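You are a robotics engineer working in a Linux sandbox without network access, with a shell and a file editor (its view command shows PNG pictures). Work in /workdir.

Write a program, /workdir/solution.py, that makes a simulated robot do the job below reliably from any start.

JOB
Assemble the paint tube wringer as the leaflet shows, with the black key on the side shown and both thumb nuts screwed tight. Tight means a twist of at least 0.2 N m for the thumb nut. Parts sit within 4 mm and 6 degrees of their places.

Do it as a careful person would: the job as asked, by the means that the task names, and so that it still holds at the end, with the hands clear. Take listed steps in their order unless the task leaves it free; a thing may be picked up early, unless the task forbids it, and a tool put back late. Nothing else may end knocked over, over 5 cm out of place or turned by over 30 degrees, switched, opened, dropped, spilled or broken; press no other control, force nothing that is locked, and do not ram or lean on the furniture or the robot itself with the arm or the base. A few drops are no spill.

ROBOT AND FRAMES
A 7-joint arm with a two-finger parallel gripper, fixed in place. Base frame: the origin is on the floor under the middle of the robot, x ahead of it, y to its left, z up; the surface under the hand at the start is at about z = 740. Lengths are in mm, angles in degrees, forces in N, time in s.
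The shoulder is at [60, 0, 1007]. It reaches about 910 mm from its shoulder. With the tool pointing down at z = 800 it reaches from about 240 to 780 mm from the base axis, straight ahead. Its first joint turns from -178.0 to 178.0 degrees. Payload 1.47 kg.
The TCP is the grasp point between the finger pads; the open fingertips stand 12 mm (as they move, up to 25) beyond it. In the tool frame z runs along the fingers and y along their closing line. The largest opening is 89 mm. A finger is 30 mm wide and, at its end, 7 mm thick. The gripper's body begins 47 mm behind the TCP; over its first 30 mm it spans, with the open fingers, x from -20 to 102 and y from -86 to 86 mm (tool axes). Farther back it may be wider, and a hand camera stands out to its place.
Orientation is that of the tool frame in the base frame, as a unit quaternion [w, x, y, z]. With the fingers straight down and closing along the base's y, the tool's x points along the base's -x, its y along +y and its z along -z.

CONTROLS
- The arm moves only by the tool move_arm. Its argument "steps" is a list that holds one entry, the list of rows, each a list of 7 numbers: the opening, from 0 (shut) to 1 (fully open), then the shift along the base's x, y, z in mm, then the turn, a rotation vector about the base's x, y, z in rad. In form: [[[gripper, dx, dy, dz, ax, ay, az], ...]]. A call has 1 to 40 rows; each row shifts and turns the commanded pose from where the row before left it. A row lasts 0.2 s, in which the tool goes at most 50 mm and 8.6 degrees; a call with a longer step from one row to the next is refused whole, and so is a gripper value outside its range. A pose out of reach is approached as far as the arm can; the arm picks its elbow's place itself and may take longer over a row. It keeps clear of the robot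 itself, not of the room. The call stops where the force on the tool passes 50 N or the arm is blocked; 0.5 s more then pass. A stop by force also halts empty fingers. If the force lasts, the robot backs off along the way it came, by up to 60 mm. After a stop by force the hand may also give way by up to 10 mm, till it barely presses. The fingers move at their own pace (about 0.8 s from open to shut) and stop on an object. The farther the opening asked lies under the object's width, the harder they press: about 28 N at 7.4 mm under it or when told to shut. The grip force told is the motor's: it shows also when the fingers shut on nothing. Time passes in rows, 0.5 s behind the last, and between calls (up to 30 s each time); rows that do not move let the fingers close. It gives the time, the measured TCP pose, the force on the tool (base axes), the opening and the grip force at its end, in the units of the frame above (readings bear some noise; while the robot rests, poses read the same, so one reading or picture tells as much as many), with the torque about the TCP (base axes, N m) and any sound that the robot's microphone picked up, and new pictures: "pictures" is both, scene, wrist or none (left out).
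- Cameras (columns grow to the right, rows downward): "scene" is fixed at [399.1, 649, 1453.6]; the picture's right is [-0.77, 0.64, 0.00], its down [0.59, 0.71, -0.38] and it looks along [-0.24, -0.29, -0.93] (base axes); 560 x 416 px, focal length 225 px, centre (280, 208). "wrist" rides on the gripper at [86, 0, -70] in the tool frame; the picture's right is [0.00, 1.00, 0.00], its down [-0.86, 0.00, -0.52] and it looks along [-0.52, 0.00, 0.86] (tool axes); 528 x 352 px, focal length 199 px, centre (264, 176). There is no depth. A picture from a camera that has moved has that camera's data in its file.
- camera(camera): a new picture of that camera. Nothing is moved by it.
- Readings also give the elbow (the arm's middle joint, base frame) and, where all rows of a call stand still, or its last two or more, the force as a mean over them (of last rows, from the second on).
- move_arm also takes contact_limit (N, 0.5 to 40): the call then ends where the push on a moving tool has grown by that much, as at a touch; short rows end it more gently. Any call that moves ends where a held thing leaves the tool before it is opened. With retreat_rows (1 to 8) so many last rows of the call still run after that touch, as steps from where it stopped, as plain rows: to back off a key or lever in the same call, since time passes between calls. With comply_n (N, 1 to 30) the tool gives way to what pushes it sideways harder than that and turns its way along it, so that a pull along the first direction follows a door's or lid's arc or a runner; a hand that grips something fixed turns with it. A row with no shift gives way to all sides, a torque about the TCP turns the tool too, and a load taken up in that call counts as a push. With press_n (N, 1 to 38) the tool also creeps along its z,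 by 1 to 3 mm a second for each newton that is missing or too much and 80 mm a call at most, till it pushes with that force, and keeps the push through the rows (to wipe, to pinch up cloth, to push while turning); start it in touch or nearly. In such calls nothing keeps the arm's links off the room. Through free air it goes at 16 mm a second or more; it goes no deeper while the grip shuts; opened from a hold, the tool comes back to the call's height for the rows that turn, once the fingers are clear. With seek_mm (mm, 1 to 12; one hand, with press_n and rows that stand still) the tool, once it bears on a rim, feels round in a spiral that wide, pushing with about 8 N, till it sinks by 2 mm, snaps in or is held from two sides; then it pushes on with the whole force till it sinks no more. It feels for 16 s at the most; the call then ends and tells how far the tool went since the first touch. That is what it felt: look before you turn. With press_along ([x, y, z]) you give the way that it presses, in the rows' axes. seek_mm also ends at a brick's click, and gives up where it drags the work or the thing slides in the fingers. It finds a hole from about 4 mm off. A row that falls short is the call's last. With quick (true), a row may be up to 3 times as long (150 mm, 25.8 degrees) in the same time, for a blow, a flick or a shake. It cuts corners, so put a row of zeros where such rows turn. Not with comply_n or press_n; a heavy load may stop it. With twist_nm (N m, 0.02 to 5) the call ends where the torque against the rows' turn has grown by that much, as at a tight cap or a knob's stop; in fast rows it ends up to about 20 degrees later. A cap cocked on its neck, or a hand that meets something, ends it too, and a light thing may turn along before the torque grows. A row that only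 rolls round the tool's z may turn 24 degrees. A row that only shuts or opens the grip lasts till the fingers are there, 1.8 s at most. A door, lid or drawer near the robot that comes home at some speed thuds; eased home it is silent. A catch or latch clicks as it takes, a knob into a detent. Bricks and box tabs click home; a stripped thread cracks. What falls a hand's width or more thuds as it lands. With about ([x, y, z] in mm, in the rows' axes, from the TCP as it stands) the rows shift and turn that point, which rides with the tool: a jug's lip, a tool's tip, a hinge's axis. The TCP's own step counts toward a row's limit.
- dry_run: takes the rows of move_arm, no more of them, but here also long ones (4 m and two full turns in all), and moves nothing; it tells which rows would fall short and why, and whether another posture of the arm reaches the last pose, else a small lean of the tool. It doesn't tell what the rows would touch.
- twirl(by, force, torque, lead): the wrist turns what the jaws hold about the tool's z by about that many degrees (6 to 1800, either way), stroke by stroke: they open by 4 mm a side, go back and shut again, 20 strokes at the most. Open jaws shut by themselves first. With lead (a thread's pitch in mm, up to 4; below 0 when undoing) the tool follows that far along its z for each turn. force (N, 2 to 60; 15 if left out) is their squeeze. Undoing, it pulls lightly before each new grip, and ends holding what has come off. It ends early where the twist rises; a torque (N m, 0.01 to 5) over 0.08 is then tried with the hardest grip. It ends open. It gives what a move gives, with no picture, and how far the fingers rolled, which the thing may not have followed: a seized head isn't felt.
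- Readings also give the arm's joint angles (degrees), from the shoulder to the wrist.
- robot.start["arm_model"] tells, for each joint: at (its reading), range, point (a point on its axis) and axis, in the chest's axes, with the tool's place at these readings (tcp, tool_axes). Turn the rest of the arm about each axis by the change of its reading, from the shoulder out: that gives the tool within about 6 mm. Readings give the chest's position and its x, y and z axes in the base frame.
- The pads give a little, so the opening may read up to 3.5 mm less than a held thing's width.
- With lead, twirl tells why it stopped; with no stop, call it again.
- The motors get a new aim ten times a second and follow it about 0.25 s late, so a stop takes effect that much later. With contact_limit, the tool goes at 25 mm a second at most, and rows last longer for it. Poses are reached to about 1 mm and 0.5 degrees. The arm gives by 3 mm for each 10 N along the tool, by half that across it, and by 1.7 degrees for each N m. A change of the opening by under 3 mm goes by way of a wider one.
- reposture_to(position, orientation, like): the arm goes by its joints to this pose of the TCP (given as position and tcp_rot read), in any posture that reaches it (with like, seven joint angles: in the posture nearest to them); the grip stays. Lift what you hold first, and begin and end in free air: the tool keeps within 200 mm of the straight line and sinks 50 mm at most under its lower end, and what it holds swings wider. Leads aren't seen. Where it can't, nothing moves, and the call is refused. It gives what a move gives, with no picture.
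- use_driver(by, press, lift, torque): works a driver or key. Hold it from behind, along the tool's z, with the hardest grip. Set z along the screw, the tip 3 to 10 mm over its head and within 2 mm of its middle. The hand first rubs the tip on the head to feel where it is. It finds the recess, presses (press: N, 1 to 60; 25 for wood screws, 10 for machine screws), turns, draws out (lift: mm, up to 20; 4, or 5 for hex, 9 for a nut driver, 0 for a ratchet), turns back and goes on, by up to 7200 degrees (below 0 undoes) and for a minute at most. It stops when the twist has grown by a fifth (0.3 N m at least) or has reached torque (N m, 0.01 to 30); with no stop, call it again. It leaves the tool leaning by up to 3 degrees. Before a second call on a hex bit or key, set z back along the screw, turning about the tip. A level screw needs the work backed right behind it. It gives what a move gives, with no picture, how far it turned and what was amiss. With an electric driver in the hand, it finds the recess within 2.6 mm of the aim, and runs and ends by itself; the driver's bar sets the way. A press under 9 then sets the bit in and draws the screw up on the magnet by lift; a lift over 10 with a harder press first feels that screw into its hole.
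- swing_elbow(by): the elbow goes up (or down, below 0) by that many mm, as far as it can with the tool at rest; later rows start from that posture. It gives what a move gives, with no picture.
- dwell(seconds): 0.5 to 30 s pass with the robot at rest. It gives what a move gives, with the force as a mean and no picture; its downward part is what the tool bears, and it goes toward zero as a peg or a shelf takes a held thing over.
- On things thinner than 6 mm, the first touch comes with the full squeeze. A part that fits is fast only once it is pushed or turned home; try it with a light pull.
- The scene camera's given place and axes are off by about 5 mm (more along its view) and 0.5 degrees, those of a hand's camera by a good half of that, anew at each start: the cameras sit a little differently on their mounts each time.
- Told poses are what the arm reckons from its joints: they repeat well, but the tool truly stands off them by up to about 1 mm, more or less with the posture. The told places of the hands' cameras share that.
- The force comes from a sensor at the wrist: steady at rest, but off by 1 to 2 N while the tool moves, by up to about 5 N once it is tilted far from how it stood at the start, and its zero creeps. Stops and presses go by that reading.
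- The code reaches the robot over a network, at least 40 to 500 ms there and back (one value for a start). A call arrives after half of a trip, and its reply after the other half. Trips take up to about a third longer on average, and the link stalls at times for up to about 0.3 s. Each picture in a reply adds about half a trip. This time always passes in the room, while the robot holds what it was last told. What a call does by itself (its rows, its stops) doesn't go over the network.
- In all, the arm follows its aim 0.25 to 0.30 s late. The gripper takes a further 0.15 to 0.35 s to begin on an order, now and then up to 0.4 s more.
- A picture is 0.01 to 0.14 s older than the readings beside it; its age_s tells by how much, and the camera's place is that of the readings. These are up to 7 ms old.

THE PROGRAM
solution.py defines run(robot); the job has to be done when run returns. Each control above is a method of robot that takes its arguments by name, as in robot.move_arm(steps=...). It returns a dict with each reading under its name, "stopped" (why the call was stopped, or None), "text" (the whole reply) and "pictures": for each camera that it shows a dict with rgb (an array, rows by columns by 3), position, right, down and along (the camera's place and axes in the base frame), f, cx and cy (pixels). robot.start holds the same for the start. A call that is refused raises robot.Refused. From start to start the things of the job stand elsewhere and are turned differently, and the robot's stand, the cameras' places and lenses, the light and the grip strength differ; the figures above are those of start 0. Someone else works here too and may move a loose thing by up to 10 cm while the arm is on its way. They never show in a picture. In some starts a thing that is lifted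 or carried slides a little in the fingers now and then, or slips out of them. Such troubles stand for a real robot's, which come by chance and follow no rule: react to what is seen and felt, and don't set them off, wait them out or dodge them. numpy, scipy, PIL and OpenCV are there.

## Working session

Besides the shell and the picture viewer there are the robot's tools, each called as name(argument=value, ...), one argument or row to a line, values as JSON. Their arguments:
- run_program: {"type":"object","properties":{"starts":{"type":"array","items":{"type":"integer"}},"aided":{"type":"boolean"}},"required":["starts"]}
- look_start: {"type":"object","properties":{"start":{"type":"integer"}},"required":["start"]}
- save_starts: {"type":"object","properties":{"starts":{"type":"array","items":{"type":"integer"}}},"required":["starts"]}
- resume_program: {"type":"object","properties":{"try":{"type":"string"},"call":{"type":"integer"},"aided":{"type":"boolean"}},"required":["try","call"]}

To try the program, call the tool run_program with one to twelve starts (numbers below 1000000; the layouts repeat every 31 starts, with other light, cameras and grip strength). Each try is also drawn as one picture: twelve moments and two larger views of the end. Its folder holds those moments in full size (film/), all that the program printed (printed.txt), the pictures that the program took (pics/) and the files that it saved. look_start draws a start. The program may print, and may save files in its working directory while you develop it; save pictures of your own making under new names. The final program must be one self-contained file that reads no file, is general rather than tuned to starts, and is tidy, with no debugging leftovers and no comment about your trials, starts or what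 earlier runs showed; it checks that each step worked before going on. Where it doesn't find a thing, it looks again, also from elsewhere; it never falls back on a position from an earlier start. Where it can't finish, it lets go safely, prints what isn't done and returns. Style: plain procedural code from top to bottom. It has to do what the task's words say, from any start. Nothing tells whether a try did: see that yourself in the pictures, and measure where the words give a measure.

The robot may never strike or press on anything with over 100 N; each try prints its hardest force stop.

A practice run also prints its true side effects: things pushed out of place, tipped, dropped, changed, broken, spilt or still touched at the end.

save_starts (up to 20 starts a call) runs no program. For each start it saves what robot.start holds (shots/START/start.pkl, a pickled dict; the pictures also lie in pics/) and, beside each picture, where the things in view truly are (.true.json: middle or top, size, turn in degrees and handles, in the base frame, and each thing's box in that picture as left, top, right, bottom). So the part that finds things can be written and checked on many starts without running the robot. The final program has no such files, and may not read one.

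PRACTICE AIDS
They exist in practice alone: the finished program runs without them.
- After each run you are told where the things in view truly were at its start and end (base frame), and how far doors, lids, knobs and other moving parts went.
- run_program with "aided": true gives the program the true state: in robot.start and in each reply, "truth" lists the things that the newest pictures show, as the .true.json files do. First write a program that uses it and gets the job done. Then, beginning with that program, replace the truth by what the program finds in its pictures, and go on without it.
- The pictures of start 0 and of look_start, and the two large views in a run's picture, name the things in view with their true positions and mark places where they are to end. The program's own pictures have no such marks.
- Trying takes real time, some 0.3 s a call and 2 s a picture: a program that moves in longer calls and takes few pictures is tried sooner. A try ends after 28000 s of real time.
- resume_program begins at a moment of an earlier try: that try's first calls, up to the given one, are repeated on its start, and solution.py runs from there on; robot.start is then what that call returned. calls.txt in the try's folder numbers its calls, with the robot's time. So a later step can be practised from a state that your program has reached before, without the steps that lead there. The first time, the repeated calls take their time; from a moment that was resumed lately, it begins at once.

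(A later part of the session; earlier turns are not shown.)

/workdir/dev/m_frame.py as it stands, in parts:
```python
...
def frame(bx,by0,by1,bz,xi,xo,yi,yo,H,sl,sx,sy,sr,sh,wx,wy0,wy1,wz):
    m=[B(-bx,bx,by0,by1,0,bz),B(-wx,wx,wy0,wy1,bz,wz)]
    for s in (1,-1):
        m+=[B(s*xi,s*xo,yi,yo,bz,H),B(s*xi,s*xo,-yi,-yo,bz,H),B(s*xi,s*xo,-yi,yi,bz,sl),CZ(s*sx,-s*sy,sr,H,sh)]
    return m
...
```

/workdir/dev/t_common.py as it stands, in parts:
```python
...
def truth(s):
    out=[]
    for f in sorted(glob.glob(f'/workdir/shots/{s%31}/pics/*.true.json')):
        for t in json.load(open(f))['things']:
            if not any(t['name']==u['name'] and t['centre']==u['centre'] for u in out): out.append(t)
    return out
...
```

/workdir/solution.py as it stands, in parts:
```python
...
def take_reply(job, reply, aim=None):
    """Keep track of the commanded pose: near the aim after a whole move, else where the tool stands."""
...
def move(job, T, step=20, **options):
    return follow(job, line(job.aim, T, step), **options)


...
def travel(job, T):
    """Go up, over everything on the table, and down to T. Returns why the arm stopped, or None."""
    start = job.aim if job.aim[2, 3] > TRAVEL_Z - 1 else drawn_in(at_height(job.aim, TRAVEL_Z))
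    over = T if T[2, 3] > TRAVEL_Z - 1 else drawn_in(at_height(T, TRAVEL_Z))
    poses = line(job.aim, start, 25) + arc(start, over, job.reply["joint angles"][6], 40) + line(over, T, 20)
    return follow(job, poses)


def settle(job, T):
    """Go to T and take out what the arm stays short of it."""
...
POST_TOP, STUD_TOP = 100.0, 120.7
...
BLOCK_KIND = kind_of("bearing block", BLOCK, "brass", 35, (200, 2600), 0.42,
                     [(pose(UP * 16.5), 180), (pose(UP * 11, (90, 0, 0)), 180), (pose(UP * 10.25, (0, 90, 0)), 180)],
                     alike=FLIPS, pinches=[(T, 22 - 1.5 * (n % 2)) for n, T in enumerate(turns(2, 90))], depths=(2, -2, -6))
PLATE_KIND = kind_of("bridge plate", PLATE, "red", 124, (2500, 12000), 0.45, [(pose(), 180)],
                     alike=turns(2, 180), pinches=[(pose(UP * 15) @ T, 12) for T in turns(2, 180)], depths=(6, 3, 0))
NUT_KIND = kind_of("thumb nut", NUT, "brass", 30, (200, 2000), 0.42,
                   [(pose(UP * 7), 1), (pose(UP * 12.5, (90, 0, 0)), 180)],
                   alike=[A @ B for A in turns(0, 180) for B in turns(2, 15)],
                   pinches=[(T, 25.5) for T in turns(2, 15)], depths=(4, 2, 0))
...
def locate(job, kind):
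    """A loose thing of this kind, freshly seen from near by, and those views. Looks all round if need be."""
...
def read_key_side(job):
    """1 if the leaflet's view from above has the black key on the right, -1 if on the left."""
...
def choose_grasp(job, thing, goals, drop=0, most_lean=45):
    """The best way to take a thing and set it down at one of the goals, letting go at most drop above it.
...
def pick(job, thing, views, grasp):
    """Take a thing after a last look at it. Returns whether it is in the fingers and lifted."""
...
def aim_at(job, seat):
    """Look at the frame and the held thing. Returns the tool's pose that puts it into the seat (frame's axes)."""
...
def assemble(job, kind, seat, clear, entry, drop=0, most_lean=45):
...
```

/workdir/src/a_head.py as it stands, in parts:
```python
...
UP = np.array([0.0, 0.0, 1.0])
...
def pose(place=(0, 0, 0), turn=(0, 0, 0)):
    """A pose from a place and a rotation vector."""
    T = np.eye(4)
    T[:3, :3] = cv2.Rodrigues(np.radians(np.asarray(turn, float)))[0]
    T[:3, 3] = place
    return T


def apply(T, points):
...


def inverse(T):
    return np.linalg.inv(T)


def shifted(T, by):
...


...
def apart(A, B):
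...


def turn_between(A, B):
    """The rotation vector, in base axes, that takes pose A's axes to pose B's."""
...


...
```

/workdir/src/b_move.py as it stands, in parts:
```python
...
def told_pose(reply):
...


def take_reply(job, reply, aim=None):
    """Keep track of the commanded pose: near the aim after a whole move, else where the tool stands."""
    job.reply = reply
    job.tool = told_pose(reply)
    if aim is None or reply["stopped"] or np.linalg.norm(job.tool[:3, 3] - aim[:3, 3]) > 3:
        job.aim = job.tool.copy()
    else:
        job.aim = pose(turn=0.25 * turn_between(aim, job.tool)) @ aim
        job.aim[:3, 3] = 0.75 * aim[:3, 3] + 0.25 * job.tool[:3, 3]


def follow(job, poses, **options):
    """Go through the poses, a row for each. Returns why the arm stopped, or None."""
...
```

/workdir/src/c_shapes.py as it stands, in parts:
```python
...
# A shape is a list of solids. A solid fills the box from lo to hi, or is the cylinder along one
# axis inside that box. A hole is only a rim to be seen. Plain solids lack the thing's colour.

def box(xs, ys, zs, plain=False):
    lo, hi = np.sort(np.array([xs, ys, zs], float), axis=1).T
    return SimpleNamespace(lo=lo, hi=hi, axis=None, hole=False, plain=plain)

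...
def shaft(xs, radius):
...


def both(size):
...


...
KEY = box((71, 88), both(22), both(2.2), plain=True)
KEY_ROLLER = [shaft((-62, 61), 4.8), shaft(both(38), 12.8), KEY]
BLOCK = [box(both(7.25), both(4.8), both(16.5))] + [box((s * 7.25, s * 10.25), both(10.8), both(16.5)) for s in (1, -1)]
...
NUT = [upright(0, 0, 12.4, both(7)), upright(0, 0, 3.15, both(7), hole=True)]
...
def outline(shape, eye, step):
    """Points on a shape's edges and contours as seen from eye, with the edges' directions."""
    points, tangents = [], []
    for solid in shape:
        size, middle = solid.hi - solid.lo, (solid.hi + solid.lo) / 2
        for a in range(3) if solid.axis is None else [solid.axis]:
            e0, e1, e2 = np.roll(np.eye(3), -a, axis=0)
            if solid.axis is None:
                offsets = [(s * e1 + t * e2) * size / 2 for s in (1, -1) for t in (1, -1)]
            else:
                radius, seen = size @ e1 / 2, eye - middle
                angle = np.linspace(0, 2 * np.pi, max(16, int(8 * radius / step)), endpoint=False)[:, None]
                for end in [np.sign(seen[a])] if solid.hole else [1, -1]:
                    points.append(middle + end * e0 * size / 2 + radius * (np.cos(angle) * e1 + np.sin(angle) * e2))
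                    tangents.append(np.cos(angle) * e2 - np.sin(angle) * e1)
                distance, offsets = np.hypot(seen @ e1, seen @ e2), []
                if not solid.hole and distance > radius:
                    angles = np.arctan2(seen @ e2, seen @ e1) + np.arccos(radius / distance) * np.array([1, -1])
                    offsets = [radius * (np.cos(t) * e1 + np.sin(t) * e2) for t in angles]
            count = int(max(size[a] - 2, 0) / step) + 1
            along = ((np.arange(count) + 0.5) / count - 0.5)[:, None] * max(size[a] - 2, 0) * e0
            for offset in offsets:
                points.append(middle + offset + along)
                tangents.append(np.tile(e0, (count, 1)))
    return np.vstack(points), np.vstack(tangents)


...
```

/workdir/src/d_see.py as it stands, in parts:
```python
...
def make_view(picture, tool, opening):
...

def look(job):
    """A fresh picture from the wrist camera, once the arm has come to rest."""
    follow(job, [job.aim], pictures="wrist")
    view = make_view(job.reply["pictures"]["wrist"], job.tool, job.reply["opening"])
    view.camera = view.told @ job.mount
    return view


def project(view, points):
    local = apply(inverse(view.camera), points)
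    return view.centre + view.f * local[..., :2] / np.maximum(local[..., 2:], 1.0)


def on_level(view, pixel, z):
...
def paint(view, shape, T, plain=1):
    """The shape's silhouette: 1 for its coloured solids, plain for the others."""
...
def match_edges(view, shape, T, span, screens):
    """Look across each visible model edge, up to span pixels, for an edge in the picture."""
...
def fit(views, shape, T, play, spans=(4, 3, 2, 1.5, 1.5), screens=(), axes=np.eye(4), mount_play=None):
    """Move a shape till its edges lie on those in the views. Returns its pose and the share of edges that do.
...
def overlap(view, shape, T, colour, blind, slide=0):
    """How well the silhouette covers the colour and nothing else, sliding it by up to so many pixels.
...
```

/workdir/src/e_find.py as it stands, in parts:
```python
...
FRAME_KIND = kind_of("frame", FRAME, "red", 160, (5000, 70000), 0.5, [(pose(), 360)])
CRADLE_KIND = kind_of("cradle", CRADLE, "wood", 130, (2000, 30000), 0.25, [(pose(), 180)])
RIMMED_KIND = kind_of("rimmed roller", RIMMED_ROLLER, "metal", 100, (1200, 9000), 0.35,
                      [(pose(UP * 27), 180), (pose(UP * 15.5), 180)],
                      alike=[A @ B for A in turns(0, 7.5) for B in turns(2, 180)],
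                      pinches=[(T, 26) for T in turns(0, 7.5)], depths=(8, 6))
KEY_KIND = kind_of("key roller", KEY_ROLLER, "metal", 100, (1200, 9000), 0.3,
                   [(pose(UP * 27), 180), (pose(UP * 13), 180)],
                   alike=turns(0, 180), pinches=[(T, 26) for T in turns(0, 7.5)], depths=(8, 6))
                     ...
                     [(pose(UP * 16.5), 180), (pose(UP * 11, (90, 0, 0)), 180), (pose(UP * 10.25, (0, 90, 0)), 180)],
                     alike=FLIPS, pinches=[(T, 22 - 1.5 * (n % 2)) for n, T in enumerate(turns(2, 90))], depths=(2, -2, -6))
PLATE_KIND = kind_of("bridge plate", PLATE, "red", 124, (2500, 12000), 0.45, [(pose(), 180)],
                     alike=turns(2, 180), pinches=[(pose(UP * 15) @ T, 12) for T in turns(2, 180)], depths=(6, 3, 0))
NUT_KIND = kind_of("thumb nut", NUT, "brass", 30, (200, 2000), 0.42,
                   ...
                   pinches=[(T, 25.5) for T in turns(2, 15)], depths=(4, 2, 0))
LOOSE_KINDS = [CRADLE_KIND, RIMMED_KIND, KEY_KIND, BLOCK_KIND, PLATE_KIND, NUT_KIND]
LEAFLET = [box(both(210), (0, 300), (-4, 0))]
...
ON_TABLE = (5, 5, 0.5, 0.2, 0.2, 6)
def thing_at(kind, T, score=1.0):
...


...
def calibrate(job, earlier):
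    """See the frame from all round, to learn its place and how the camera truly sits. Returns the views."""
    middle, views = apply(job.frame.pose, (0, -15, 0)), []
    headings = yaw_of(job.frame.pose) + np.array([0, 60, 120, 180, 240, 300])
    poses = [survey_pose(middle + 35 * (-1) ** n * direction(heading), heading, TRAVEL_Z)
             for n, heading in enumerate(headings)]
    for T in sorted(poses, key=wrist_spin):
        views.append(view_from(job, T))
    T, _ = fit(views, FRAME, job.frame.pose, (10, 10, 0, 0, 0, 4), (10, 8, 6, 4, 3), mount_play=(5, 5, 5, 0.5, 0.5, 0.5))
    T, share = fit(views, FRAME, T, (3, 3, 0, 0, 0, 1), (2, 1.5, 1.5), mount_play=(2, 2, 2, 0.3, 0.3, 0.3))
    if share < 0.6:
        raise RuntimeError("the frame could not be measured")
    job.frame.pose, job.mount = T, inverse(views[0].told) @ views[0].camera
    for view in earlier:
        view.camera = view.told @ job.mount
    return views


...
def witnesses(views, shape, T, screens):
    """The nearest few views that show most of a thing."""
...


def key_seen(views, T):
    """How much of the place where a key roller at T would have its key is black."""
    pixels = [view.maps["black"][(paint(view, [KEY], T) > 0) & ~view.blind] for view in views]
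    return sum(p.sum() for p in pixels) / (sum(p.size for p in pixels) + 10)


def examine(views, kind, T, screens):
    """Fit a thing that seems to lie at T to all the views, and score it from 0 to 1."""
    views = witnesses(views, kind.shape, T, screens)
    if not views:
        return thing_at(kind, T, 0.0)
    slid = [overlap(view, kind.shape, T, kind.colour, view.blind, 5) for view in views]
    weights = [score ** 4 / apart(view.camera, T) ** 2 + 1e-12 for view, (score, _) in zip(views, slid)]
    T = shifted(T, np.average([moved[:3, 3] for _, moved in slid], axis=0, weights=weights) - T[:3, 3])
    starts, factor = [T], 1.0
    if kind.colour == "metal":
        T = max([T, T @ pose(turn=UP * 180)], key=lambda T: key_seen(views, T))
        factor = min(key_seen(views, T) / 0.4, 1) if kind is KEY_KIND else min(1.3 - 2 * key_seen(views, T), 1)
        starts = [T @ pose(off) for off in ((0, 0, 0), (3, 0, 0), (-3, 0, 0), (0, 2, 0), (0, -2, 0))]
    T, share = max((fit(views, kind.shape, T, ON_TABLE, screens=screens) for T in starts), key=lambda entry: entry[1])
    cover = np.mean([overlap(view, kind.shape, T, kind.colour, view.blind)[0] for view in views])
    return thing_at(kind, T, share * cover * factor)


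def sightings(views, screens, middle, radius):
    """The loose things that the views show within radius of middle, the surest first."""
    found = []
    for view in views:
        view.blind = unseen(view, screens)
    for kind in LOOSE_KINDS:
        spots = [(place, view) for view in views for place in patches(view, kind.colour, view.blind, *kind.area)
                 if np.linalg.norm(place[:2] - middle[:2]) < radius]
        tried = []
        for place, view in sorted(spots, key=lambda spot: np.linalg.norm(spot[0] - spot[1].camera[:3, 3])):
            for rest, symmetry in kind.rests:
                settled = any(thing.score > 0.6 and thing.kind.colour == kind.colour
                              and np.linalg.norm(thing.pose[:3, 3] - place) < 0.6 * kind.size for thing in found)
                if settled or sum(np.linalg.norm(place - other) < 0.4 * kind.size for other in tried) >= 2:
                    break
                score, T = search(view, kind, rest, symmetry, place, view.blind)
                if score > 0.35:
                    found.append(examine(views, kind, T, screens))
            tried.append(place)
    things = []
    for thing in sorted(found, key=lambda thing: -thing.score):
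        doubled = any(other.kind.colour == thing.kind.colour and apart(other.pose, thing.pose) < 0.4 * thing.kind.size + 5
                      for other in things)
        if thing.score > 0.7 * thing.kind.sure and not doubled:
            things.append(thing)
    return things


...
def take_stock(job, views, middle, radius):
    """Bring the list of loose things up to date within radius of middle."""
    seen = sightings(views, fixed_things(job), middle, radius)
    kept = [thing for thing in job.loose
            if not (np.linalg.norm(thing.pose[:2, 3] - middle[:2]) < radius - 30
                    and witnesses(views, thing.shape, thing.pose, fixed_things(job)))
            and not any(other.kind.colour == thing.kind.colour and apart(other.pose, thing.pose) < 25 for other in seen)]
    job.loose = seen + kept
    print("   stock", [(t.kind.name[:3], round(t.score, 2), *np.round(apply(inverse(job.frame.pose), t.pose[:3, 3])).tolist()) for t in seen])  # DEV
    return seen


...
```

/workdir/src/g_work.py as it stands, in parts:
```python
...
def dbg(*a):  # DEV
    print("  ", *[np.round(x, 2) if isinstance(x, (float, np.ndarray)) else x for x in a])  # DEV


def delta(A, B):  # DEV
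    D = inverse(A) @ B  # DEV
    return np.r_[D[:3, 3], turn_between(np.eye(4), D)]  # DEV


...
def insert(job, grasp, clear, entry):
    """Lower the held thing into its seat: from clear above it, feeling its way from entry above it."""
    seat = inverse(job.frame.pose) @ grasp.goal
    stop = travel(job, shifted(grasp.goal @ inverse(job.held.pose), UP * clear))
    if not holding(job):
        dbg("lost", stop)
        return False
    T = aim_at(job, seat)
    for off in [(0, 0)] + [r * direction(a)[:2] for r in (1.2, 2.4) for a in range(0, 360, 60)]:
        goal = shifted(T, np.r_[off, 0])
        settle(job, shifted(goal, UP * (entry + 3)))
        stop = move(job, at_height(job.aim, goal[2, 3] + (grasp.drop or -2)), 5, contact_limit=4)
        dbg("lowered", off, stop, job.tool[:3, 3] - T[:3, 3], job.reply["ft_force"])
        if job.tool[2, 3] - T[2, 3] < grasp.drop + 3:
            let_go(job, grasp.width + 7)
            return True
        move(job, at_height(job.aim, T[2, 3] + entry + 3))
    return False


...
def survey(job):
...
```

```bash
cd /workdir
python3 - <<'E'
s=open('src/b_move.py').read()
s=s.replace("job.tool = told_pose(reply)\n","job.tool = told_pose(reply) @ job.bias\n")
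open('src/b_move.py','w').write(s)
s=open('src/d_see.py').read()
i=s.index('def look(job)'); j=s.index('def project(')
s=s[:i]+'''def look(job):
    """A fresh picture from the wrist camera at rest. The tool's pose is then reckoned from the camera's."""
    follow(job, [job.aim], pictures="wrist")
    view = make_view(job.reply["pictures"]["wrist"], job.tool, job.reply["opening"])
    view.camera = view.told @ job.mount
    if job.tool_from_camera is not None:
        view.tool = view.told @ job.tool_from_camera
        change = inverse(job.tool) @ view.tool
        job.bias, job.aim, job.tool = job.bias @ change, job.aim @ change, view.tool
    return view


'''+s[j:]
open('src/d_see.py','w').write(s)
s=open('src/e_find.py').read()
s=s.replace('''    for view in earlier:
        view.camera = view.told @ job.mount
''','''    tools = np.array([inverse(view.told) @ view.tool for view in views])
    job.tool_from_camera = pose(tools[:, :3, 3].mean(axis=0), Rotation.from_matrix(tools[:, :3, :3]).mean().as_rotvec(degrees=True))
    for view in earlier:
        view.camera = view.told @ job.mount
''')
i=s.index('def key_seen'); j=s.index('def sightings')
s=s[:i]+'''def key_seen(views, T):
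    """From 0 to 1, how well a key shows where a key roller at T would have it: by its outline and its blackness."""
    edges = [match_edges(view, KEY_ROLLER[2:], T, 3, ())[2:] for view in views]
    outlined = sum(np.sum((np.abs(offsets) < 1.5) * weights) for offsets, weights in edges)
    pixels = [view.maps["black"][(paint(view, [KEY], T) > 0) & ~view.blind] for view in views]
    return np.sqrt(outlined / (sum(len(offsets) for offsets, _ in edges) + 3) * max(p.sum() / (p.size + 10) for p in pixels))


def examine(views, kind, T, screens):
    """Fit a thing that seems to lie at T to all the views, and score it from 0 to 1."""
    views = witnesses(views, kind.shape, T, screens)
    if not views:
        return thing_at(kind, T, 0.0)
    slid = [overlap(view, kind.shape, T, kind.colour, view.blind, 5) for view in views]
    weights = [score ** 4 / apart(view.camera, T) ** 2 + 1e-12 for view, (score, _) in zip(views, slid)]
    T = shifted(T, np.average([moved[:3, 3] for _, moved in slid], axis=0, weights=weights) - T[:3, 3])
    starts = [T] + [T @ pose((x, 0, 0)) for x in (-4, 4) if kind.colour == "metal"]
    T, share = max((fit(views, kind.shape, T, ON_TABLE, screens=screens) for T in starts), key=lambda entry: entry[1])
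    cover = np.mean([overlap(view, kind.shape, T, kind.colour, view.blind)[0] for view in views])
    return thing_at(kind, T, share * cover)


def examine_roller(views, T, screens):
    """Which of the two rollers lies at T, and which way round."""
    T = examine(views, KEY_KIND, T, screens).pose
    near = sorted(views, key=lambda view: apart(view.camera, T))[:4]
    (_, _), (key, T) = sorted(((key_seen(near, P), P) for P in (T, T @ pose(turn=UP * 180))), key=lambda entry: entry[0])
    keyed, rimmed = examine(views, KEY_KIND, T, screens), examine(views, RIMMED_KIND, T, screens)
    dbg("roller", T[:3, 3], key, keyed.score, rimmed.score) if max(keyed.score, rimmed.score) > 0.3 else 0  # DEV
    return keyed if keyed.score + 0.6 * (key - 0.35) > rimmed.score else rimmed


'''+s[j:]
s=s.replace('''                    found.append(examine(views, kind, T, screens))''','''                    found.append(examine_roller(views, T, screens) if kind is KEY_KIND else examine(views, kind, T, screens))''')
s=s.replace("LOOSE_KINDS = [CRADLE_KIND, RIMMED_KIND, KEY_KIND,","LOOSE_KINDS = [CRADLE_KIND, KEY_KIND,")
s=s.replace('''    print("   stock", [(t.kind.name[:3], round(t.score, 2), *np.round(apply(inverse(job.frame.pose), t.pose[:3, 3])).tolist()) for t in seen])  # DEV''',
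'''    print("   stock", *["%s %.2f (%.0f %.0f %.0f);" % (t.kind.name[:3], t.score, *apply(inverse(job.frame.pose), t.pose[:3, 3])) for t in seen])  # DEV''')
s=s.replace("[(pose(UP * 27), 180), (pose(UP * 13), 180)]","[(pose(UP * 27), 180), (pose(UP * 14), 180)]")
s=s.replace("(pose(UP * 15) @ T, 12)","(pose(UP * 15) @ T, 14)").replace("22 - 1.5 * (n % 2)","22 - n % 2")
open('src/e_find.py','w').write(s)
s=open('src/c_shapes.py').read()
s=s.replace('''# axis inside that box. A hole is only a rim to be seen. Plain solids lack the thing's colour.

def box(xs, ys, zs, plain=False):
    lo, hi = np.sort(np.array([xs, ys, zs], float), axis=1).T
    return SimpleNamespace(lo=lo, hi=hi, axis=None, hole=False, plain=plain)''','''# axis inside that box. A hole is only a rim to be seen. Plain solids lack the thing's colour;
# vague ones only take up room and have no edges to be matched.

def box(xs, ys, zs, plain=False, vague=False):
    lo, hi = np.sort(np.array([xs, ys, zs], float), axis=1).T
    return SimpleNamespace(lo=lo, hi=hi, axis=None, hole=False, plain=plain, vague=vague)''')
s=s.replace("KEY_ROLLER = [shaft((-62, 61), 4.8), shaft(both(38), 12.8), KEY]","KEY_ROLLER = [shaft((-62, 61), 4.8), shaft(both(38), 12.8), KEY, box((61, 73), both(22.5), both(2.7), True, True)]")
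s=s.replace('''    for solid in shape:
        size, middle = solid.hi''','''    for solid in (solid for solid in shape if not solid.vague):
        size, middle = solid.hi''')
open('src/c_shapes.py','w').write(s)
s=open('src/g_work.py').read()
s=s.replace('''    print("  ", *[np.round(x, 2) if isinstance(x, (float, np.ndarray)) else x for x in a])  # DEV''','''    np.set_printoptions(suppress=True, linewidth=200)  # DEV
    print("  ", *[np.round(x, 2) if isinstance(x, (float, np.ndarray)) else x[:45] if isinstance(x, str) else x for x in a])  # DEV''')
s=s.replace('''    D = inverse(A) @ B  # DEV
    return np.r_[D[:3, 3], turn_between(np.eye(4), D)]  # DEV''','''    return np.r_[B[:3, 3] - A[:3, 3], turn_between(A, B)]  # DEV''')
s=s.replace('''job.tool[:3, 3] - T[:3, 3], job.reply["ft_force"])
        if job''','''(job.tool[:3, 3] - T[:3, 3]) @ job.frame.pose[:3, :3], job.reply["ft_force"])
        if job''')
open('src/g_work.py','w').write(s)
E
cat > dev/t5.py <<'E'
exec(open('/workdir/dev/t_common.py').read())
LOOSE_KINDS=[KEY_KIND]
for d in sorted(glob.glob('runs/009_start*')):
    s=int(d.split('start')[1])
    if len(sys.argv)>1 and str(s) not in sys.argv[1:]: continue
    F,M,L,vs=survey(d); th=truth(s)
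    fixed=[thing_at(FRAME_KIND,F),SimpleNamespace(shape=LEAFLET,pose=L)]
    t0=time.time()
    print(s,[(u['name'],u['centre']) for u in th if 'roller' in u['name'] and 'cradle' not in u['name']])
    found=sightings(vs,fixed,F[:3,3],420)
    print('  ->',round(time.time()-t0),[(t.kind.name,round(float(t.score),2),apply(t.pose,(13*(t.kind is KEY_KIND),0,0)).round()) for t in found])
E
python3 dev/t5.py
```

```text
0 [('rimmed roller', [175.0, 421.0, 767.0]), ('key roller', [248.0, 446.0, 767.0])]
   roller [242.29 459.27 766.73] 0.86 0.64 0.43
   roller [175.86 422.47 766.82] 0.0 0.49 0.6
   roller [180.36 416.17 753.84] 0.03 0.25 0.3
   roller [175.6  422.87 766.79] 0.0 0.49 0.6
  -> 14 [('key roller', 0.64, array([249., 448., 767.])), ('rimmed roller', 0.6, array([176., 422., 767.]))]
1 [('rimmed roller', [242.0, 745.0, 767.0]), ('key roller', [303.0, 793.0, 767.0])]
   roller [235.14 752.1  766.82] 0.21 0.47 0.61
   roller [293.55 800.67 766.88] 0.58 0.51 0.33
   roller [290.02 821.87 753.96] 0.26 0.39 0.32
   roller [293.6  800.64 766.89] 0.59 0.51 0.35
   roller [293.45 821.87 753.99] 0.29 0.4 0.3
   roller [314.03 797.28 766.98] 0.12 0.43 0.38
   roller [324.6  806.92 754.  ] 0.15 0.39 0.39
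  -> 11 [('rimmed roller', 0.61, array([242., 746., 767.])), ('key roller', 0.51, array([304., 793., 767.]))]
14 [('rimmed roller', [233.0, 709.0, 767.0]), ('key roller', [306.0, 734.0, 767.0])]
   roller [285.52 768.29 767.04] 0.29 0.37 0.31
   roller [280.12 774.87 753.95] 0.3 0.32 0.32
   roller [291.85 756.28 767.  ] 0.39 0.46 0.35
   roller [280.21 774.64 753.96] 0.3 0.31 0.33
   roller [230.72 711.83 767.03] 0.15 0.39 0.5
   roller [226.22 720.   767.03] 0.19 0.35 0.49
  -> 10 [('rimmed roller', 0.5, array([231., 711., 767.])), ('key roller', 0.46, array([303., 739., 767.]))]
15 [('rimmed roller', [234.0, 651.0, 767.0]), ('key roller', [306.0, 679.0, 767.0])]
   roller [234.33 653.07 766.98] 0.07 0.47 0.63
   roller [300.17 691.19 766.84] 0.76 0.57 0.39
   roller [300.19 691.14 766.83] 0.75 0.57 0.4
   roller [303.43 697.3  767.03] 0.4 0.57 0.39
   roller [245.42 654.   753.87] 0.14 0.26 0.32
  -> 12 [('rimmed roller', 0.63, array([235., 653., 767.])), ('key roller', 0.57, array([307., 680., 767.]))]
19 [('rimmed roller', [469.0, 568.0, 767.0]), ('key roller', [546.0, 558.0, 767.0])]
   roller [545.16 581.92 766.88] 0.35 0.51 0.43
   roller [548.65 595.07 754.01] 0.28 0.32 0.33
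   roller [545.17 582.56 766.93] 0.34 0.5 0.42
   roller [545.09 587.99 754.  ] 0.28 0.33 0.34
   roller [545.27 580.86 766.89] 0.42 0.53 0.42
   roller [546.52 598.28 754.04] 0.31 0.32 0.36
   roller [742.14 409.33 767.01] 0.14 0.3 0.34
   roller [760.44 375.34 754.02] 0.17 0.31 0.24
   roller [468.71 596.29 767.04] 0.18 0.53 0.46
   roller [464.91 619.66 754.04] 0.27 0.48 0.5
   roller [468.6  595.79 767.03] 0.17 0.53 0.45
   roller [465.12 601.05 753.98] 0.14 0.47 0.5
   roller [738.5  452.62 766.99] 0.15 0.41 0.41
   roller [755.87 459.07 754.01] 0.18 0.51 0.42
   roller [746.14 433.6  767.09] 0.11 0.35 0.26
  -> 18 [('key roller', 0.53, array([546., 558., 767.])), ('rimmed roller', 0.5, array([465., 610., 754.])), ('rimmed roller', 0.42, array([757., 450., 754.])), ('rimmed roller', 0.3, array([750., 390., 767.]))]
22 [('rimmed roller', [189.0, 658.0, 767.0]), ('key roller', [264.0, 679.0, 767.0])]
   roller [258.27 692.88 766.87] 0.86 0.53 0.37
   roller [189.3  660.9  767.05] 0.07 0.36 0.62
   roller [256.71 696.39 766.91] 0.5 0.53 0.36
   roller [256.8  696.22 766.89] 0.54 0.53 0.37
  -> 12 [('rimmed roller', 0.62, array([190., 660., 767.])), ('key roller', 0.53, array([264., 681., 767.]))]
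25 [('rimmed roller', [30.0, 611.0, 767.0]), ('key roller', [70.0, 677.0, 767.0])]
   roller [ 46.14 685.13 766.99] 0.28 0.51 0.35
   roller [ 39.09 697.3  753.99] 0.22 0.35 0.28
   roller [ 28.43 610.18 766.94] 0.06 0.48 0.57
   roller [ 21.4  612.89 767.  ] 0.05 0.47 0.6
   roller [  6.39 624.64 754.  ] 0.13 0.33 0.35
   roller [ 47.97 686.76 766.99] 0.21 0.36 0.33
   roller [ 46.16 685.1  767.  ] 0.28 0.51 0.35
   roller [ 38.01 699.42 753.96] 0.24 0.34 0.3
  -> 14 [('rimmed roller', 0.6, array([ 29., 610., 767.])), ('key roller', 0.51, array([ 69., 676., 767.]))]
28 [('rimmed roller', [655.0, 346.0, 767.0]), ('key roller', [721.0, 306.0, 767.0])]
   roller [726.1  317.09 766.8 ] 0.7 0.56 0.41
   roller [732.2  329.97 754.04] 0.29 0.3 0.34
   roller [655.74 345.42 766.82] 0.13 0.45 0.64
   roller [726.11 317.14 766.8 ] 0.71 0.56 0.41
   roller [735.96 336.95 754.  ] 0.29 0.33 0.32
  -> 17 [('rimmed roller', 0.64, array([656., 346., 767.])), ('key roller', 0.56, array([722., 305., 767.])), ('rimmed roller', 0.25, array([868., 342., 767.])), ('rimmed roller', 0.25, array([890., 398., 754.]))]
29 [('rimmed roller', [553.0, 388.0, 767.0]), ('key roller', [622.0, 353.0, 767.0])]
   roller [552.94 389.25 766.75] 0.1 0.43 0.55
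   roller [552.95 389.29 766.73] 0.1 0.43 0.54
   roller [624.3  366.31 766.88] 0.61 0.48 0.37
   roller [642.81 377.97 753.94] 0.24 0.3 0.24
   roller [624.26 366.24 766.88] 0.59 0.48 0.37
   roller [624.32 366.1  766.86] 0.57 0.48 0.37
   roller [552.95 389.28 766.74] 0.1 0.43 0.55
  -> 17 [('rimmed roller', 0.55, array([553., 389., 767.])), ('key roller', 0.48, array([622., 354., 767.]))]
30 [('rimmed roller', [217.0, 595.0, 767.0]), ('key roller', [278.0, 642.0, 767.0])]
   roller [268.55 650.88 766.8 ] 0.8 0.55 0.39
   roller [260.44 662.49 754.11] 0.31 0.3 0.29
   roller [216.87 595.17 767.12] 0.0 0.46 0.68
   roller [268.55 650.88 766.8 ] 0.8 0.55 0.39
   roller [267.96 665.4  753.78] 0.37 0.33 0.29
  -> 14 [('rimmed roller', 0.68, array([217., 595., 767.])), ('key roller', 0.55, array([278., 642., 767.]))]
6 [('rimmed roller', [604.0, 379.0, 767.0]), ('key roller', [658.0, 323.0, 767.0])]
   roller [666.02 333.87 766.8 ] 0.81 0.56 0.41
   roller [666.04 333.89 766.8 ] 0.81 0.56 0.42
   roller [605.27 379.96 766.79] 0.02 0.52 0.58
   roller [605.45 380.01 766.75] 0.04 0.51 0.58
   roller [605.09 401.86 753.94] 0.11 0.23 0.33
   roller [605.7  380.17 766.73] 0.01 0.51 0.57
  -> 16 [('rimmed roller', 0.58, array([605., 379., 767.])), ('key roller', 0.56, array([658., 324., 767.]))]
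8 [('rimmed roller', [204.0, 578.0, 767.0]), ('key roller', [250.0, 640.0, 767.0])]
   roller [238.58 646.4  766.66] 0.72 0.47 0.32
   roller [238.59 646.39 766.67] 0.72 0.46 0.33
   roller [203.64 578.49 766.94] 0.02 0.38 0.48
   roller [199.71 580.37 767.05] 0.06 0.38 0.48
  -> 15 [('rimmed roller', 0.48, array([204., 578., 767.])), ('key roller', 0.47, array([250., 640., 766.]))]
```

```bash
cd /workdir && cat > dev/devlib.py <<'E'
import pickle
KINDS={k.name:k for k in (CRADLE_KIND,RIMMED_KIND,KEY_KIND,BLOCK_KIND,PLATE_KIND,NUT_KIND)}
def save(job,name):
    d=dict(frame=job.frame.pose,mount=job.mount,leaflet=job.leaflet.pose,loose=[(t.kind.name,t.pose,t.score) for t in job.loose],fitted=[(t.kind.name,t.pose) for t in job.fitted],
      tfc=job.tool_from_camera,bias=job.bias,grip=job.grip,held=None if job.held is None else (job.held.kind.name,job.held.width,job.held.pose,job.held.seen),t=job.reply['time_s'])
    pickle.dump(d,open(name+'.pkl','wb')); print('saved',name,job.reply['time_s'])
def load(robot,path):
    d=pickle.loads(path) if isinstance(path,bytes) else pickle.load(open(path,'rb'))
    job=SimpleNamespace(robot=robot,grip=d['grip'],mount=d['mount'],bias=d['bias'],tool_from_camera=d['tfc'],frame=thing_at(FRAME_KIND,d['frame']),leaflet=SimpleNamespace(shape=LEAFLET,pose=d['leaflet']),
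      loose=[thing_at(KINDS[n],T,s) for n,T,s in d['loose']],fitted=[thing_at(KINDS[n],T) for n,T in d['fitted']],held=None)
    if d['held']:
        n,w,P,S=d['held']; job.held=SimpleNamespace(kind=KINDS[n],shape=KINDS[n].shape,width=w,pose=P,seen=S)
    take_reply(job,robot.start); return job
def new_job(robot):
    job = SimpleNamespace(robot=robot, grip=1.0, mount=np.eye(4), bias=np.eye(4), tool_from_camera=None, loose=[], fitted=[], held=None)
    take_reply(job, robot.start); return job
E
cat > dev/main1.py <<'E'
def run(robot):
    import time; t0=time.time()
    job=new_job(robot)
    survey(job)
    side = read_key_side(job)
    save(job,'s0')
    assemble(job, RIMMED_KIND, pose(UP * 34), 105, 82, 22)
    assemble(job, KEY_KIND, pose(UP * 60, UP * (90 - 90 * side)), 79, 54, 10)
    for x in (50, -50):
        assemble(job, BLOCK_KIND, pose((x, 0, 81.5)), 45, 35, 6)
    assemble(job, PLATE_KIND, pose(UP * POST_TOP), 33, 21)
    save(job,'s1')
    seat=pose((50,-17,127.7))
    thing, views = locate(job, NUT_KIND)
    grasp=choose_grasp(job,thing,[job.frame.pose@seat],0,1)
    pick(job,thing,views,grasp)
    seat=inverse(job.frame.pose)@grasp.goal
    travel(job, shifted(grasp.goal @ inverse(job.held.pose), UP * 10))
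    T=aim_at(job,seat)
    settle(job,shifted(T,UP*3))
    save(job,'s2')
    stop=move(job,shifted(T,-UP*16),2,contact_limit=4)
    dbg(stop,job.tool[:3,3]-T[:3,3],job.reply['ft_force'])
    look(job)
    save(job,'s3')
    print('real',time.time()-t0,'cpu',time.process_time())
E
cat > dev/build.sh <<'E'
#!/bin/sh
cd /workdir; cat src/*.py dev/devlib.py $1 > solution.py; python3 -m py_compile solution.py
E
dev/build.sh dev/main1.py
```

```text
(no output)
```

run_program(
  starts=[0],
)

```text
start 0: the program ran to its end; ended at 395 s after 192 calls; force stops 0; side effects: wr nut0 is still touched; picture: runs/013_start0/film.png
truly, at the start (base frame, mm): rimmed roller middle [175.0, 421.0, 767.0], turned -61.0 degrees; key roller middle [248.0, 446.0, 767.0], turned -61.0 degrees; bearing block middle [500.0, 393.0, 756.0], turned 59.0 degrees; bearing block middle [563.0, 80.0, 756.0], turned 146.0 degrees; bridge plate middle [536.0, 168.0, 752.0], turned -126.0 degrees; thumb nut middle [575.0, 369.0, 747.0], turned 88.0 degrees; thumb nut middle [408.0, 120.0, 747.0], turned -71.0 degrees; roller cradle middle [208.0, 439.0, 754.0], turned -61.0 degrees; leaflet middle [667.0, 516.0, 873.0], turned -48.0 degrees
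truly, at the end (base frame, mm): rimmed roller middle [440.0, 335.0, 775.0], turned -45.0 degrees; key roller middle [449.0, 325.0, 801.0], turned -45.0 degrees; bearing block middle [476.0, 299.0, 822.0], turned 133.0 degrees; bridge plate middle [441.0, 335.0, 852.0], turned -45.0 degrees; thumb nut middle [464.0, 287.0, 859.0], turned 88.0 degrees; thumb nut middle [408.0, 120.0, 747.0], turned -71.0 degrees; leaflet middle [667.0, 516.0, 873.0], turned -48.0 degrees; roller cradle middle [208.0, 439.0, 754.0], turned -61.0 degrees
 (0, 0) stopped in row 8: the force on the tool chang [ 0.12 -0.3   0.69] [-0.2, 0.2, 0.9]
   sits 0.84 [-0.24 -0.43  0.78 -0.33  0.39 -0.92]
bearing block 242
   stock bri 0.94 (186 -50 -0); thu 0.80 (129 -174 7); bea 0.68 (267 -93 17);
   grasp True 0.14 0.0 0.0 0
   pre None 0.87 [-0.19 -0.32  0.   -0.    0.   -0.03]
   multi 0.9 [ 0.15  0.23  0.34 -0.02  0.01 -0.03] [564.15  80.69 756.87] 146.48
   shut 20.9 [0.4, 0.0, 0.4] 0.81 [-0.63  0.1  -0.39 -0.1  -0.07 -0.17]
   free fit 0.83 [-0.1   0.   -0.12 -0.06 -0.94 -0.01]
   lifted None 20.9 0.78 [-0.13  0.    0.03 -0.05 -0.3   0.01]
   in hand 20.9 0.85 [-1.21  0.17  1.32  0.04  0.68  0.  ]
   frame 0.74 [ 0.04 -0.11 -0.07 -0.   -0.   -0.02]
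   lowered (0, 0) stopped in row 8: the force on the tool chang [-0.07  0.19  0.81] [0.2, -0.3, 1.1]
   sits 0.86 [ 0.51 -0.35  1.05 -0.03 -0.28 -0.62]
bridge plate 288
   stock bri 0.90 (186 -50 0); thu 0.74 (129 -174 7);
   grasp True 0.17 0.03 0.0 0
   pre None 0.77 [0.33 0.43 0.13 0.   0.01 0.13]
   multi 0.85 [-0.11 -0.19  0.34 -0.04  0.02 -0.09] [537.26 168.84 740.5 ] 54.33
   shut 14.1 [0.3, -0.3, 0.4] 0.82 [-0.04  0.13  0.36 -0.29  0.01  0.25]
   free fit 0.79 [-0.05 -0.    0.31 -0.03  0.09 -0.01]
   lifted None 14.1 0.82 [-0.06  0.01  0.02  0.    0.05  0.  ]
   in hand 14.1 0.79 [-0.06 -0.04  0.1   0.02 -0.09  0.01]
   frame 0.94 [-0.17  0.04 -0.14 -0.01 -0.01  0.01]
   lowered (0, 0) stopped in row 3: the force on the tool chang [ 0.1   0.53 18.67] [0.6, 0.0, -0.9]
   lowered [1.2 0. ] stopped in row 3: the force on the tool chang [ 0.31  0.75 18.27] [0.1, -0.4, -0.9]
   lowered [0.6  1.04] stopped in row 3: the force on the tool chang [-0.25  1.59 20.38] [0.6, 0.1, -0.7]
   lowered [-0.6   1.04] stopped in row 6: the force on the tool chang [-0.75  0.11  0.97] [0.6, -0.1, -0.8]
   sits 0.67 [ 0.09  0.75  0.01  0.2  -0.38 -0.2 ]
saved s1 356.6
   stock thu 0.80 (71 120 7);
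   pre None 0.65 [-0.23  0.58 -0.    0.   -0.   -0.  ]
   multi 0.83 [ 0.04 -0.35  0.44  0.01  0.   -0.  ] [576.15 370.11 747.47] -0.0
   shut 26.0 [0.6, -0.1, 0.8] 0.74 [-0.78  0.01  0.64 -0.   -0.06  0.41]
   free fit 0.75 [ 0.27  0.01 -0.19 -0.01  0.6  -0.  ]
   lifted None 26.0 0.72 [ 0.17 -0.03 -0.03  0.01  0.63 -0.  ]
   in hand 26.0 0.73 [ 0.08  0.   -0.19 -0.02 -0.46  0.  ]
   frame 0.87 [-0.24  0.03 -0.07  0.01 -0.   -0.  ]
saved s2 392.0
   stopped in row 7: the force on the tool chang [-0.12  0.06 -7.73] [0.4, -0.1, 1.1]
saved s3 395.0
real 361.26887559890747 cpu 51.259152625
```

```bash
cd /workdir; head -c 5000 runs/013_start0/printed.txt | grep -v "  roller"; tail -n 12 runs/013_start0/calls.txt
```

```text
   stock bri 0.83 (186 -50 -0); bea 0.78 (1 83 17); thu 0.75 (71 120 7); thu 0.73 (129 -174 7); bea 0.71 (266 -93 16); key 0.61 (-228 -54 26); rim 0.59 (-249 -127 27); cra 0.34 (-238 -90 0);
   key side -35 85.55218287876673 11.062842505318777
saved s0 67.5
rimmed roller 68
   stock rim 0.76 (-249 -127 27); key 0.64 (-228 -54 27); cra 0.41 (-239 -90 1);
   grasp True 2.8 0.01 0.0 16
   pre None 0.65 [-0.01 -0.35 -0.05  0.03  0.02  0.09]
   multi 0.85 [-0.01  0.12  0.05  0.11  0.06 -0.04] [176.07 421.84 766.79] -61.01
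   shut 25.5 [0.4, -0.1, 0.4] 0.7 [-0.84 -0.02  0.34  0.01  0.18  0.26]
   free fit 0.74 [ 0.87  0.03 -0.77 -0.    0.6   0.01]
   lifted None 25.5 0.82 [-0.16  0.12  0.03  0.   -0.06  0.06]
   in hand 25.5 0.83 [-0.13  0.06 -0.01  0.   -0.07  0.08]
   frame 0.87 [ 0.19 -0.52 -0.33  0.01  0.01 -0.  ]
   lowered (0, 0) None [-0.57  0.34 16.17] [0.4, 0.0, -0.9]
   sits 0.86 [-0.28  0.37  1.26 -0.03 -0.29  0.52]
key roller 141
   stock key 0.74 (-228 -54 27); cra 0.53 (-238 -90 1);
   grasp True 0.12 0.0 0.0 0
   pre None 0.6 [-1.05  0.96  0.18 -0.05 -0.03 -0.11]
   multi 0.75 [ 0.59 -0.71 -0.54 -0.05 -0.03  0.13] [242.54 459.05 766.61] -61.07
   shut 25.5 [0.1, -0.3, 0.8] 0.62 [-0.52  0.12  0.02  0.09  0.    0.44]
   free fit 0.64 [-0.59  0.07  1.43 -0.05 -0.94  0.02]
   lifted None 25.5 0.68 [ 0.23  0.13 -0.75 -0.05  0.49  0.02]
   in hand 25.5 0.66 [-0.22  0.03  0.18 -0.05 -0.04 -0.05]
   frame 0.88 [ 0.28 -0.62 -0.24  0.02  0.01 -0.  ]
   lowered (0, 0) stopped in row 12: the force on the tool chan [-1.28 -0.26  0.82] [0.4, 0.1, 0.3]
   sits 0.67 [-0.09  0.69  0.02  0.01 -0.31 -1.24]
bearing block 192
   stock thu 0.77 (71 120 7); bea 0.75 (1 83 16);
   grasp True 2.68 7.5 7.5 0
   pre None 0.9 [-0.19 -0.02 -0.   -0.    0.01 -0.23]
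   multi 0.94 [ 0.08 -0.01  0.01  0.01  0.01 -0.07] [501.18 393.62 756.46] 57.71
   shut 21.1 [0.1, -0.3, 0.4] 0.8 [-0.67  0.4   0.08  0.05 -0.08 -0.91]
   free fit 0.85 [-0.85  0.    0.73  0.06 -0.17 -0.03]
   lifted None 21.1 0.86 [-0.12  0.01  0.14  0.06  0.3  -0.02]
   in hand 21.1 0.87 [-0.73  0.    0.63  0.03  2.69  0.03]
   frame 0.65 [-0.25 -0.64 -0.22 -0.01 -0.01  0.01]
   lowered (0, 0) stopped in row 8: the force on the tool chang [ 0.12 -0.3   0.69] [-0.2, 0.2, 0.9]
   sits 0.84 [-0.24 -0.43  0.78 -0.33  0.39 -0.92]
bearing block 242
   stock bri 0.94 (186 -50 -0); thu 0.80 (129 -174 7); bea 0.68 (267 -93 17);
   grasp True 0.14 0.0 0.0 0
   pre None 0.87 [-0.19 -0.32  0.   -0.    0.   -0.03]
   multi 0.9 [ 0.15  0.23  0.34 -0.02  0.01 -0.03] [564.15  80.69 756.87] 146.48
   shut 20.9 [0.4, 0.0, 0.4] 0.81 [-0.63  0.1  -0.39 -0.1  -0.07 -0.17]
   free fit 0.83 [-0.1   0.   -0.12 -0.06 -0.94 -0.01]
   lifted None 20.9 0.78 [-0.13  0.    0.03 -0.05 -0.3   0.01]
   in hand 20.9 0.85 [-1.21  0.17  1.32  0.04  0.68  0.  ]
   frame 0.74 [ 0.04 -0.11 -0.07 -0.   -0.   -0.02]
   lowered (0, 0) stopped in row 8: the force on the tool chang [-0.07  0.19  0.81] [0.2, -0.3, 1.1]
   sits 0.86 [ 0.51 -0.35  1.05 -0.03 -0.28 -0.62]
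bridge plate 288
   stock bri 0.90 (186 -50 0); thu 0.74 (129 -174 7);
   grasp True 0.17 0.03 0.0 0
   pre None 0.77 [0.33 0.43 0.13 0.   0.01 0.13]
   multi 0.85 [-0.11 -0.19  0.34 -0.04  0.02 -0.09] [537.26 168.84 740.5 ] 54.33
   shut 14.1 [0.3, -0.3, 0.4] 0.82 [-0.04  0.13  0.36 -0.29  0.01  0.25]
   free fit 0.79 [-0.05 -0.    0.31 -0.03  0.09 -0.01]
   lifted None 14.1 0.82 [-0.06  0.01  0.02  0.    0.05  0.  ]
   in hand 14.1 0.79 [-0.06 -0.04  0.1   0.02 -0.09  0.01]
   frame 0.94 [-0.17  0.04 -0.14 -0.01 -0.01  0.01]
   lowered (0, 0) stopped in row 3: the force on the tool chang [ 0.1   0.53 18.67] [0.6, 0.0, -0.9]
   lowered [1.2 0. ] stopped in row 3: the force on the tool chang [ 0.31  0.75 18.27] [0.1, -0.4, -0.9]
   lowered [0.6  1.04] stopped in row 3: the force on the tool chang [-0.25  1.59 20.38] [0.6, 0.1, -0.7]
   lowered [-0.6   1.04] stopped in row 6: the force on the tool chang [-0.75  0.11  0.97] [0.6, -0.1, -0.8]
   sits 0.67 [ 0.09  0.75  0.01  0.2  -0.38 -0.2 ]
saved s1 356.6
   stock thu 0.80 (71 120 7);
   pre None 0.65 [-0.23  0.58 -0.    0.   -0.   -0.  ]
   multi 0.83 [ 0.04 -0.35  0.44  0.01  0.   -0.  ] [576.15 370.11 747.47] -0.0
   shut 26.0 [0.6, -0.1, 0.8] 0.74 [-0.78  0.01  0.64 -0.   -0.06  0.41]
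   free fit 0.75 [ 0.27  0.01 -0.19 -0.01  0.6  -0.  ]
   lifted None 26.0 0.72 [ 0.17 -0.03 -0.03  0.01  0.63 -0.  ]
   in hand 26.0 0.73 [ 0.08  0.   -0.19 -0.02 -0.46  0.  ]
   frame 0.87 [-0.24  0.03 -0.07  0.01 -0.   -0.  ]
saved s2 392.0
   stopped in row 7: the force on the tool chang [-0.12  0.06 -7.73] [0.4, -0.1, 1.1]
saved s3 395.0
real 361.26887559890747 cpu 51.259152625
181 378.3 s move_arm
182 379.3 s move_arm
183 382.0 s move_arm
184 383.3 s move_arm
185 384.2 s move_arm
186 386.2 s move_arm
187 387.1 s move_arm
188 390.1 s move_arm
189 391.0 s move_arm
190 392.0 s move_arm
191 394.1 s move_arm
192 395.0 s move_arm
```

```bash
cd /workdir
cat > dev/main3.py <<'E'
def run(robot):
    job=load(robot,'/workdir/runs/013_start0/s3.pkl')
    z0=job.tool[2,3]
    r=robot.twirl(by=180,force=15,lead=1.0); print(r['text']); print({k:v for k,v in r.items() if k not in('text','pictures')})
    take_reply(job,r); job.grip=r['opening']/89
    def nutz():
        v=look(job); T,sh=fit([v],NUT,job.frame.pose@pose((50,-17,117)),(.2,.2,4,0,0,0),(6,4,3,2,1.5),[job.frame]); return apply(inverse(job.frame.pose),T[:3,3]),sh
    dbg(*nutz())
    for i in range(6):
        r=robot.twirl(by=360,force=15,lead=1.0,torque=0.3); print(r['text'][:420].split('time_s')[0])
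        take_reply(job,r); job.grip=r['opening']/89
        dbg(job.tool[2,3]-z0,r['opening'],r['ft_force'],r['torque'],r['joint angles'][6],r['time_s'],*nutz())
E
dev/build.sh dev/main3.py
```

```text
(no output)
```

resume_program(
  try="013_start0",
  call=192,
)

```text
start 0: the program ran to its end; ended at 615 s after 14 calls; force stops 0; side effects: none; picture: runs/014_start0/film.png
truly, at the start (base frame, mm): rimmed roller middle [175.0, 421.0, 767.0], turned -61.0 degrees; key roller middle [248.0, 446.0, 767.0], turned -61.0 degrees; bearing block middle [500.0, 393.0, 756.0], turned 59.0 degrees; bearing block middle [563.0, 80.0, 756.0], turned 146.0 degrees; bridge plate middle [536.0, 168.0, 752.0], turned -126.0 degrees; thumb nut middle [575.0, 369.0, 747.0], turned 88.0 degrees; thumb nut middle [408.0, 120.0, 747.0], turned -71.0 degrees; roller cradle middle [208.0, 439.0, 754.0], turned -61.0 degrees; leaflet middle [667.0, 516.0, 873.0], turned -48.0 degrees
truly, at the end (base frame, mm): rimmed roller middle [440.0, 335.0, 775.0], turned -45.0 degrees; key roller middle [449.0, 325.0, 801.0], turned -45.0 degrees; bridge plate middle [439.0, 335.0, 852.0], turned -45.0 degrees; thumb nut middle [464.0, 287.0, 853.0], turned 60.0 degrees; thumb nut middle [408.0, 120.0, 747.0], turned -71.0 degrees; leaflet middle [667.0, 516.0, 873.0], turned -48.0 degrees; roller cradle middle [208.0, 439.0, 754.0], turned -61.0 degrees
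time_s: 411.3
position: [464.2, 287.3, 880.8]
tcp_rot: [0.0, 0.71, -0.705, 0.0]
ft_force: [0.4, -0.2, 0.8]
mean force: [0.44, -0.22, 0.81]
torque: [0.05, 0.06, -0.01]
opening: 38.7
finger_force: 0.1
joint angles: [34.8, 10.7, 0.6, 118.7, -0.1, 50.5, 125.1]
elbow: [147.0, 61.0, 1285.1]
chest position: [0.0, -0.0, 1006.9]
chest axes: [[1.0, 0.0, 0.0], [0.0, 1.0, 0.0], [0.0, 0.0, 1.0]]
fingers rolled: 180.0
strokes: 2
{'stopped': None, 'time_s': 411.3, 'position': [464.2, 287.3, 880.8], 'tcp_rot': [0.0, 0.71, -0.705, 0.0], 'ft_force': [0.4, -0.2, 0.8], 'mean force': [0.44, -0.22, 0.81], 'torque': [0.05, 0.06, -0.01], 'opening': 38.7, 'finger_force': 0.1, 'joint angles': [34.8, 10.7, 0.6, 118.7, -0.1, 50.5, 125.1], 'elbow': [147.0, 61.0, 1285.1], 'chest position': [0.0, -0.0, 1006.9], 'chest axes': [[1.0, 0.0, 0.0], [0.0, 1.0, 0.0], [0.0, 0.0, 1.0]], 'fingers rolled': 180.0, 'strokes': 2}
   [ 49.93 -17.06 119.41] 0.79

   -0.32 38.7 [0.5, -0.3, 1.1] [0.05, 0.07, -0.01] 125.4 440.3 [ 49.98 -17.01 118.49] 0.79

   -1.38 38.7 [0.5, -0.1, 0.8] [0.03, 0.08, -0.01] 126.0 469.3 [ 49.91 -17.09 117.36] 0.81

   -1.77 38.7 [0.6, -0.4, 1.0] [0.08, 0.09, -0.02] 126.2 498.3 [ 49.95 -17.04 116.41] 0.83

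   -1.45 38.7 [0.7, -0.3, 1.0] [0.07, 0.1, -0.02] 125.9 526.9 [ 49.92 -17.08 115.33] 0.83

   -1.81 38.7 [0.4, -0.2, 1.1] [0.05, 0.06, -0.02] 125.9 556.2 [ 49.94 -17.06 114.29] 0.79

   -2.11 39.6 [0.8, -0.3, 0.9] [0.05, 0.11, -0.02] -3.1 613.9 [ 50.06 -17.   113.87] 0.65
```

```bash
cd /workdir && cat runs/014_start0/calls.txt | tail -n 16; ls runs/014_start0/pics | tail -n 6
```

```text
191 394.1 s move_arm
192 395.0 s move_arm
193 411.3 s twirl
194 412.2 s move_arm
195 440.3 s twirl
196 441.2 s move_arm
197 469.3 s twirl
198 470.2 s move_arm
199 498.3 s twirl
200 499.2 s move_arm
201 526.9 s twirl
202 527.8 s move_arm
203 556.2 s twirl
204 557.0 s move_arm
205 613.9 s twirl
206 614.8 s move_arm
238_wrist.json
238_wrist.png
241_wrist.json
241_wrist.png
244_wrist.json
244_wrist.png
```

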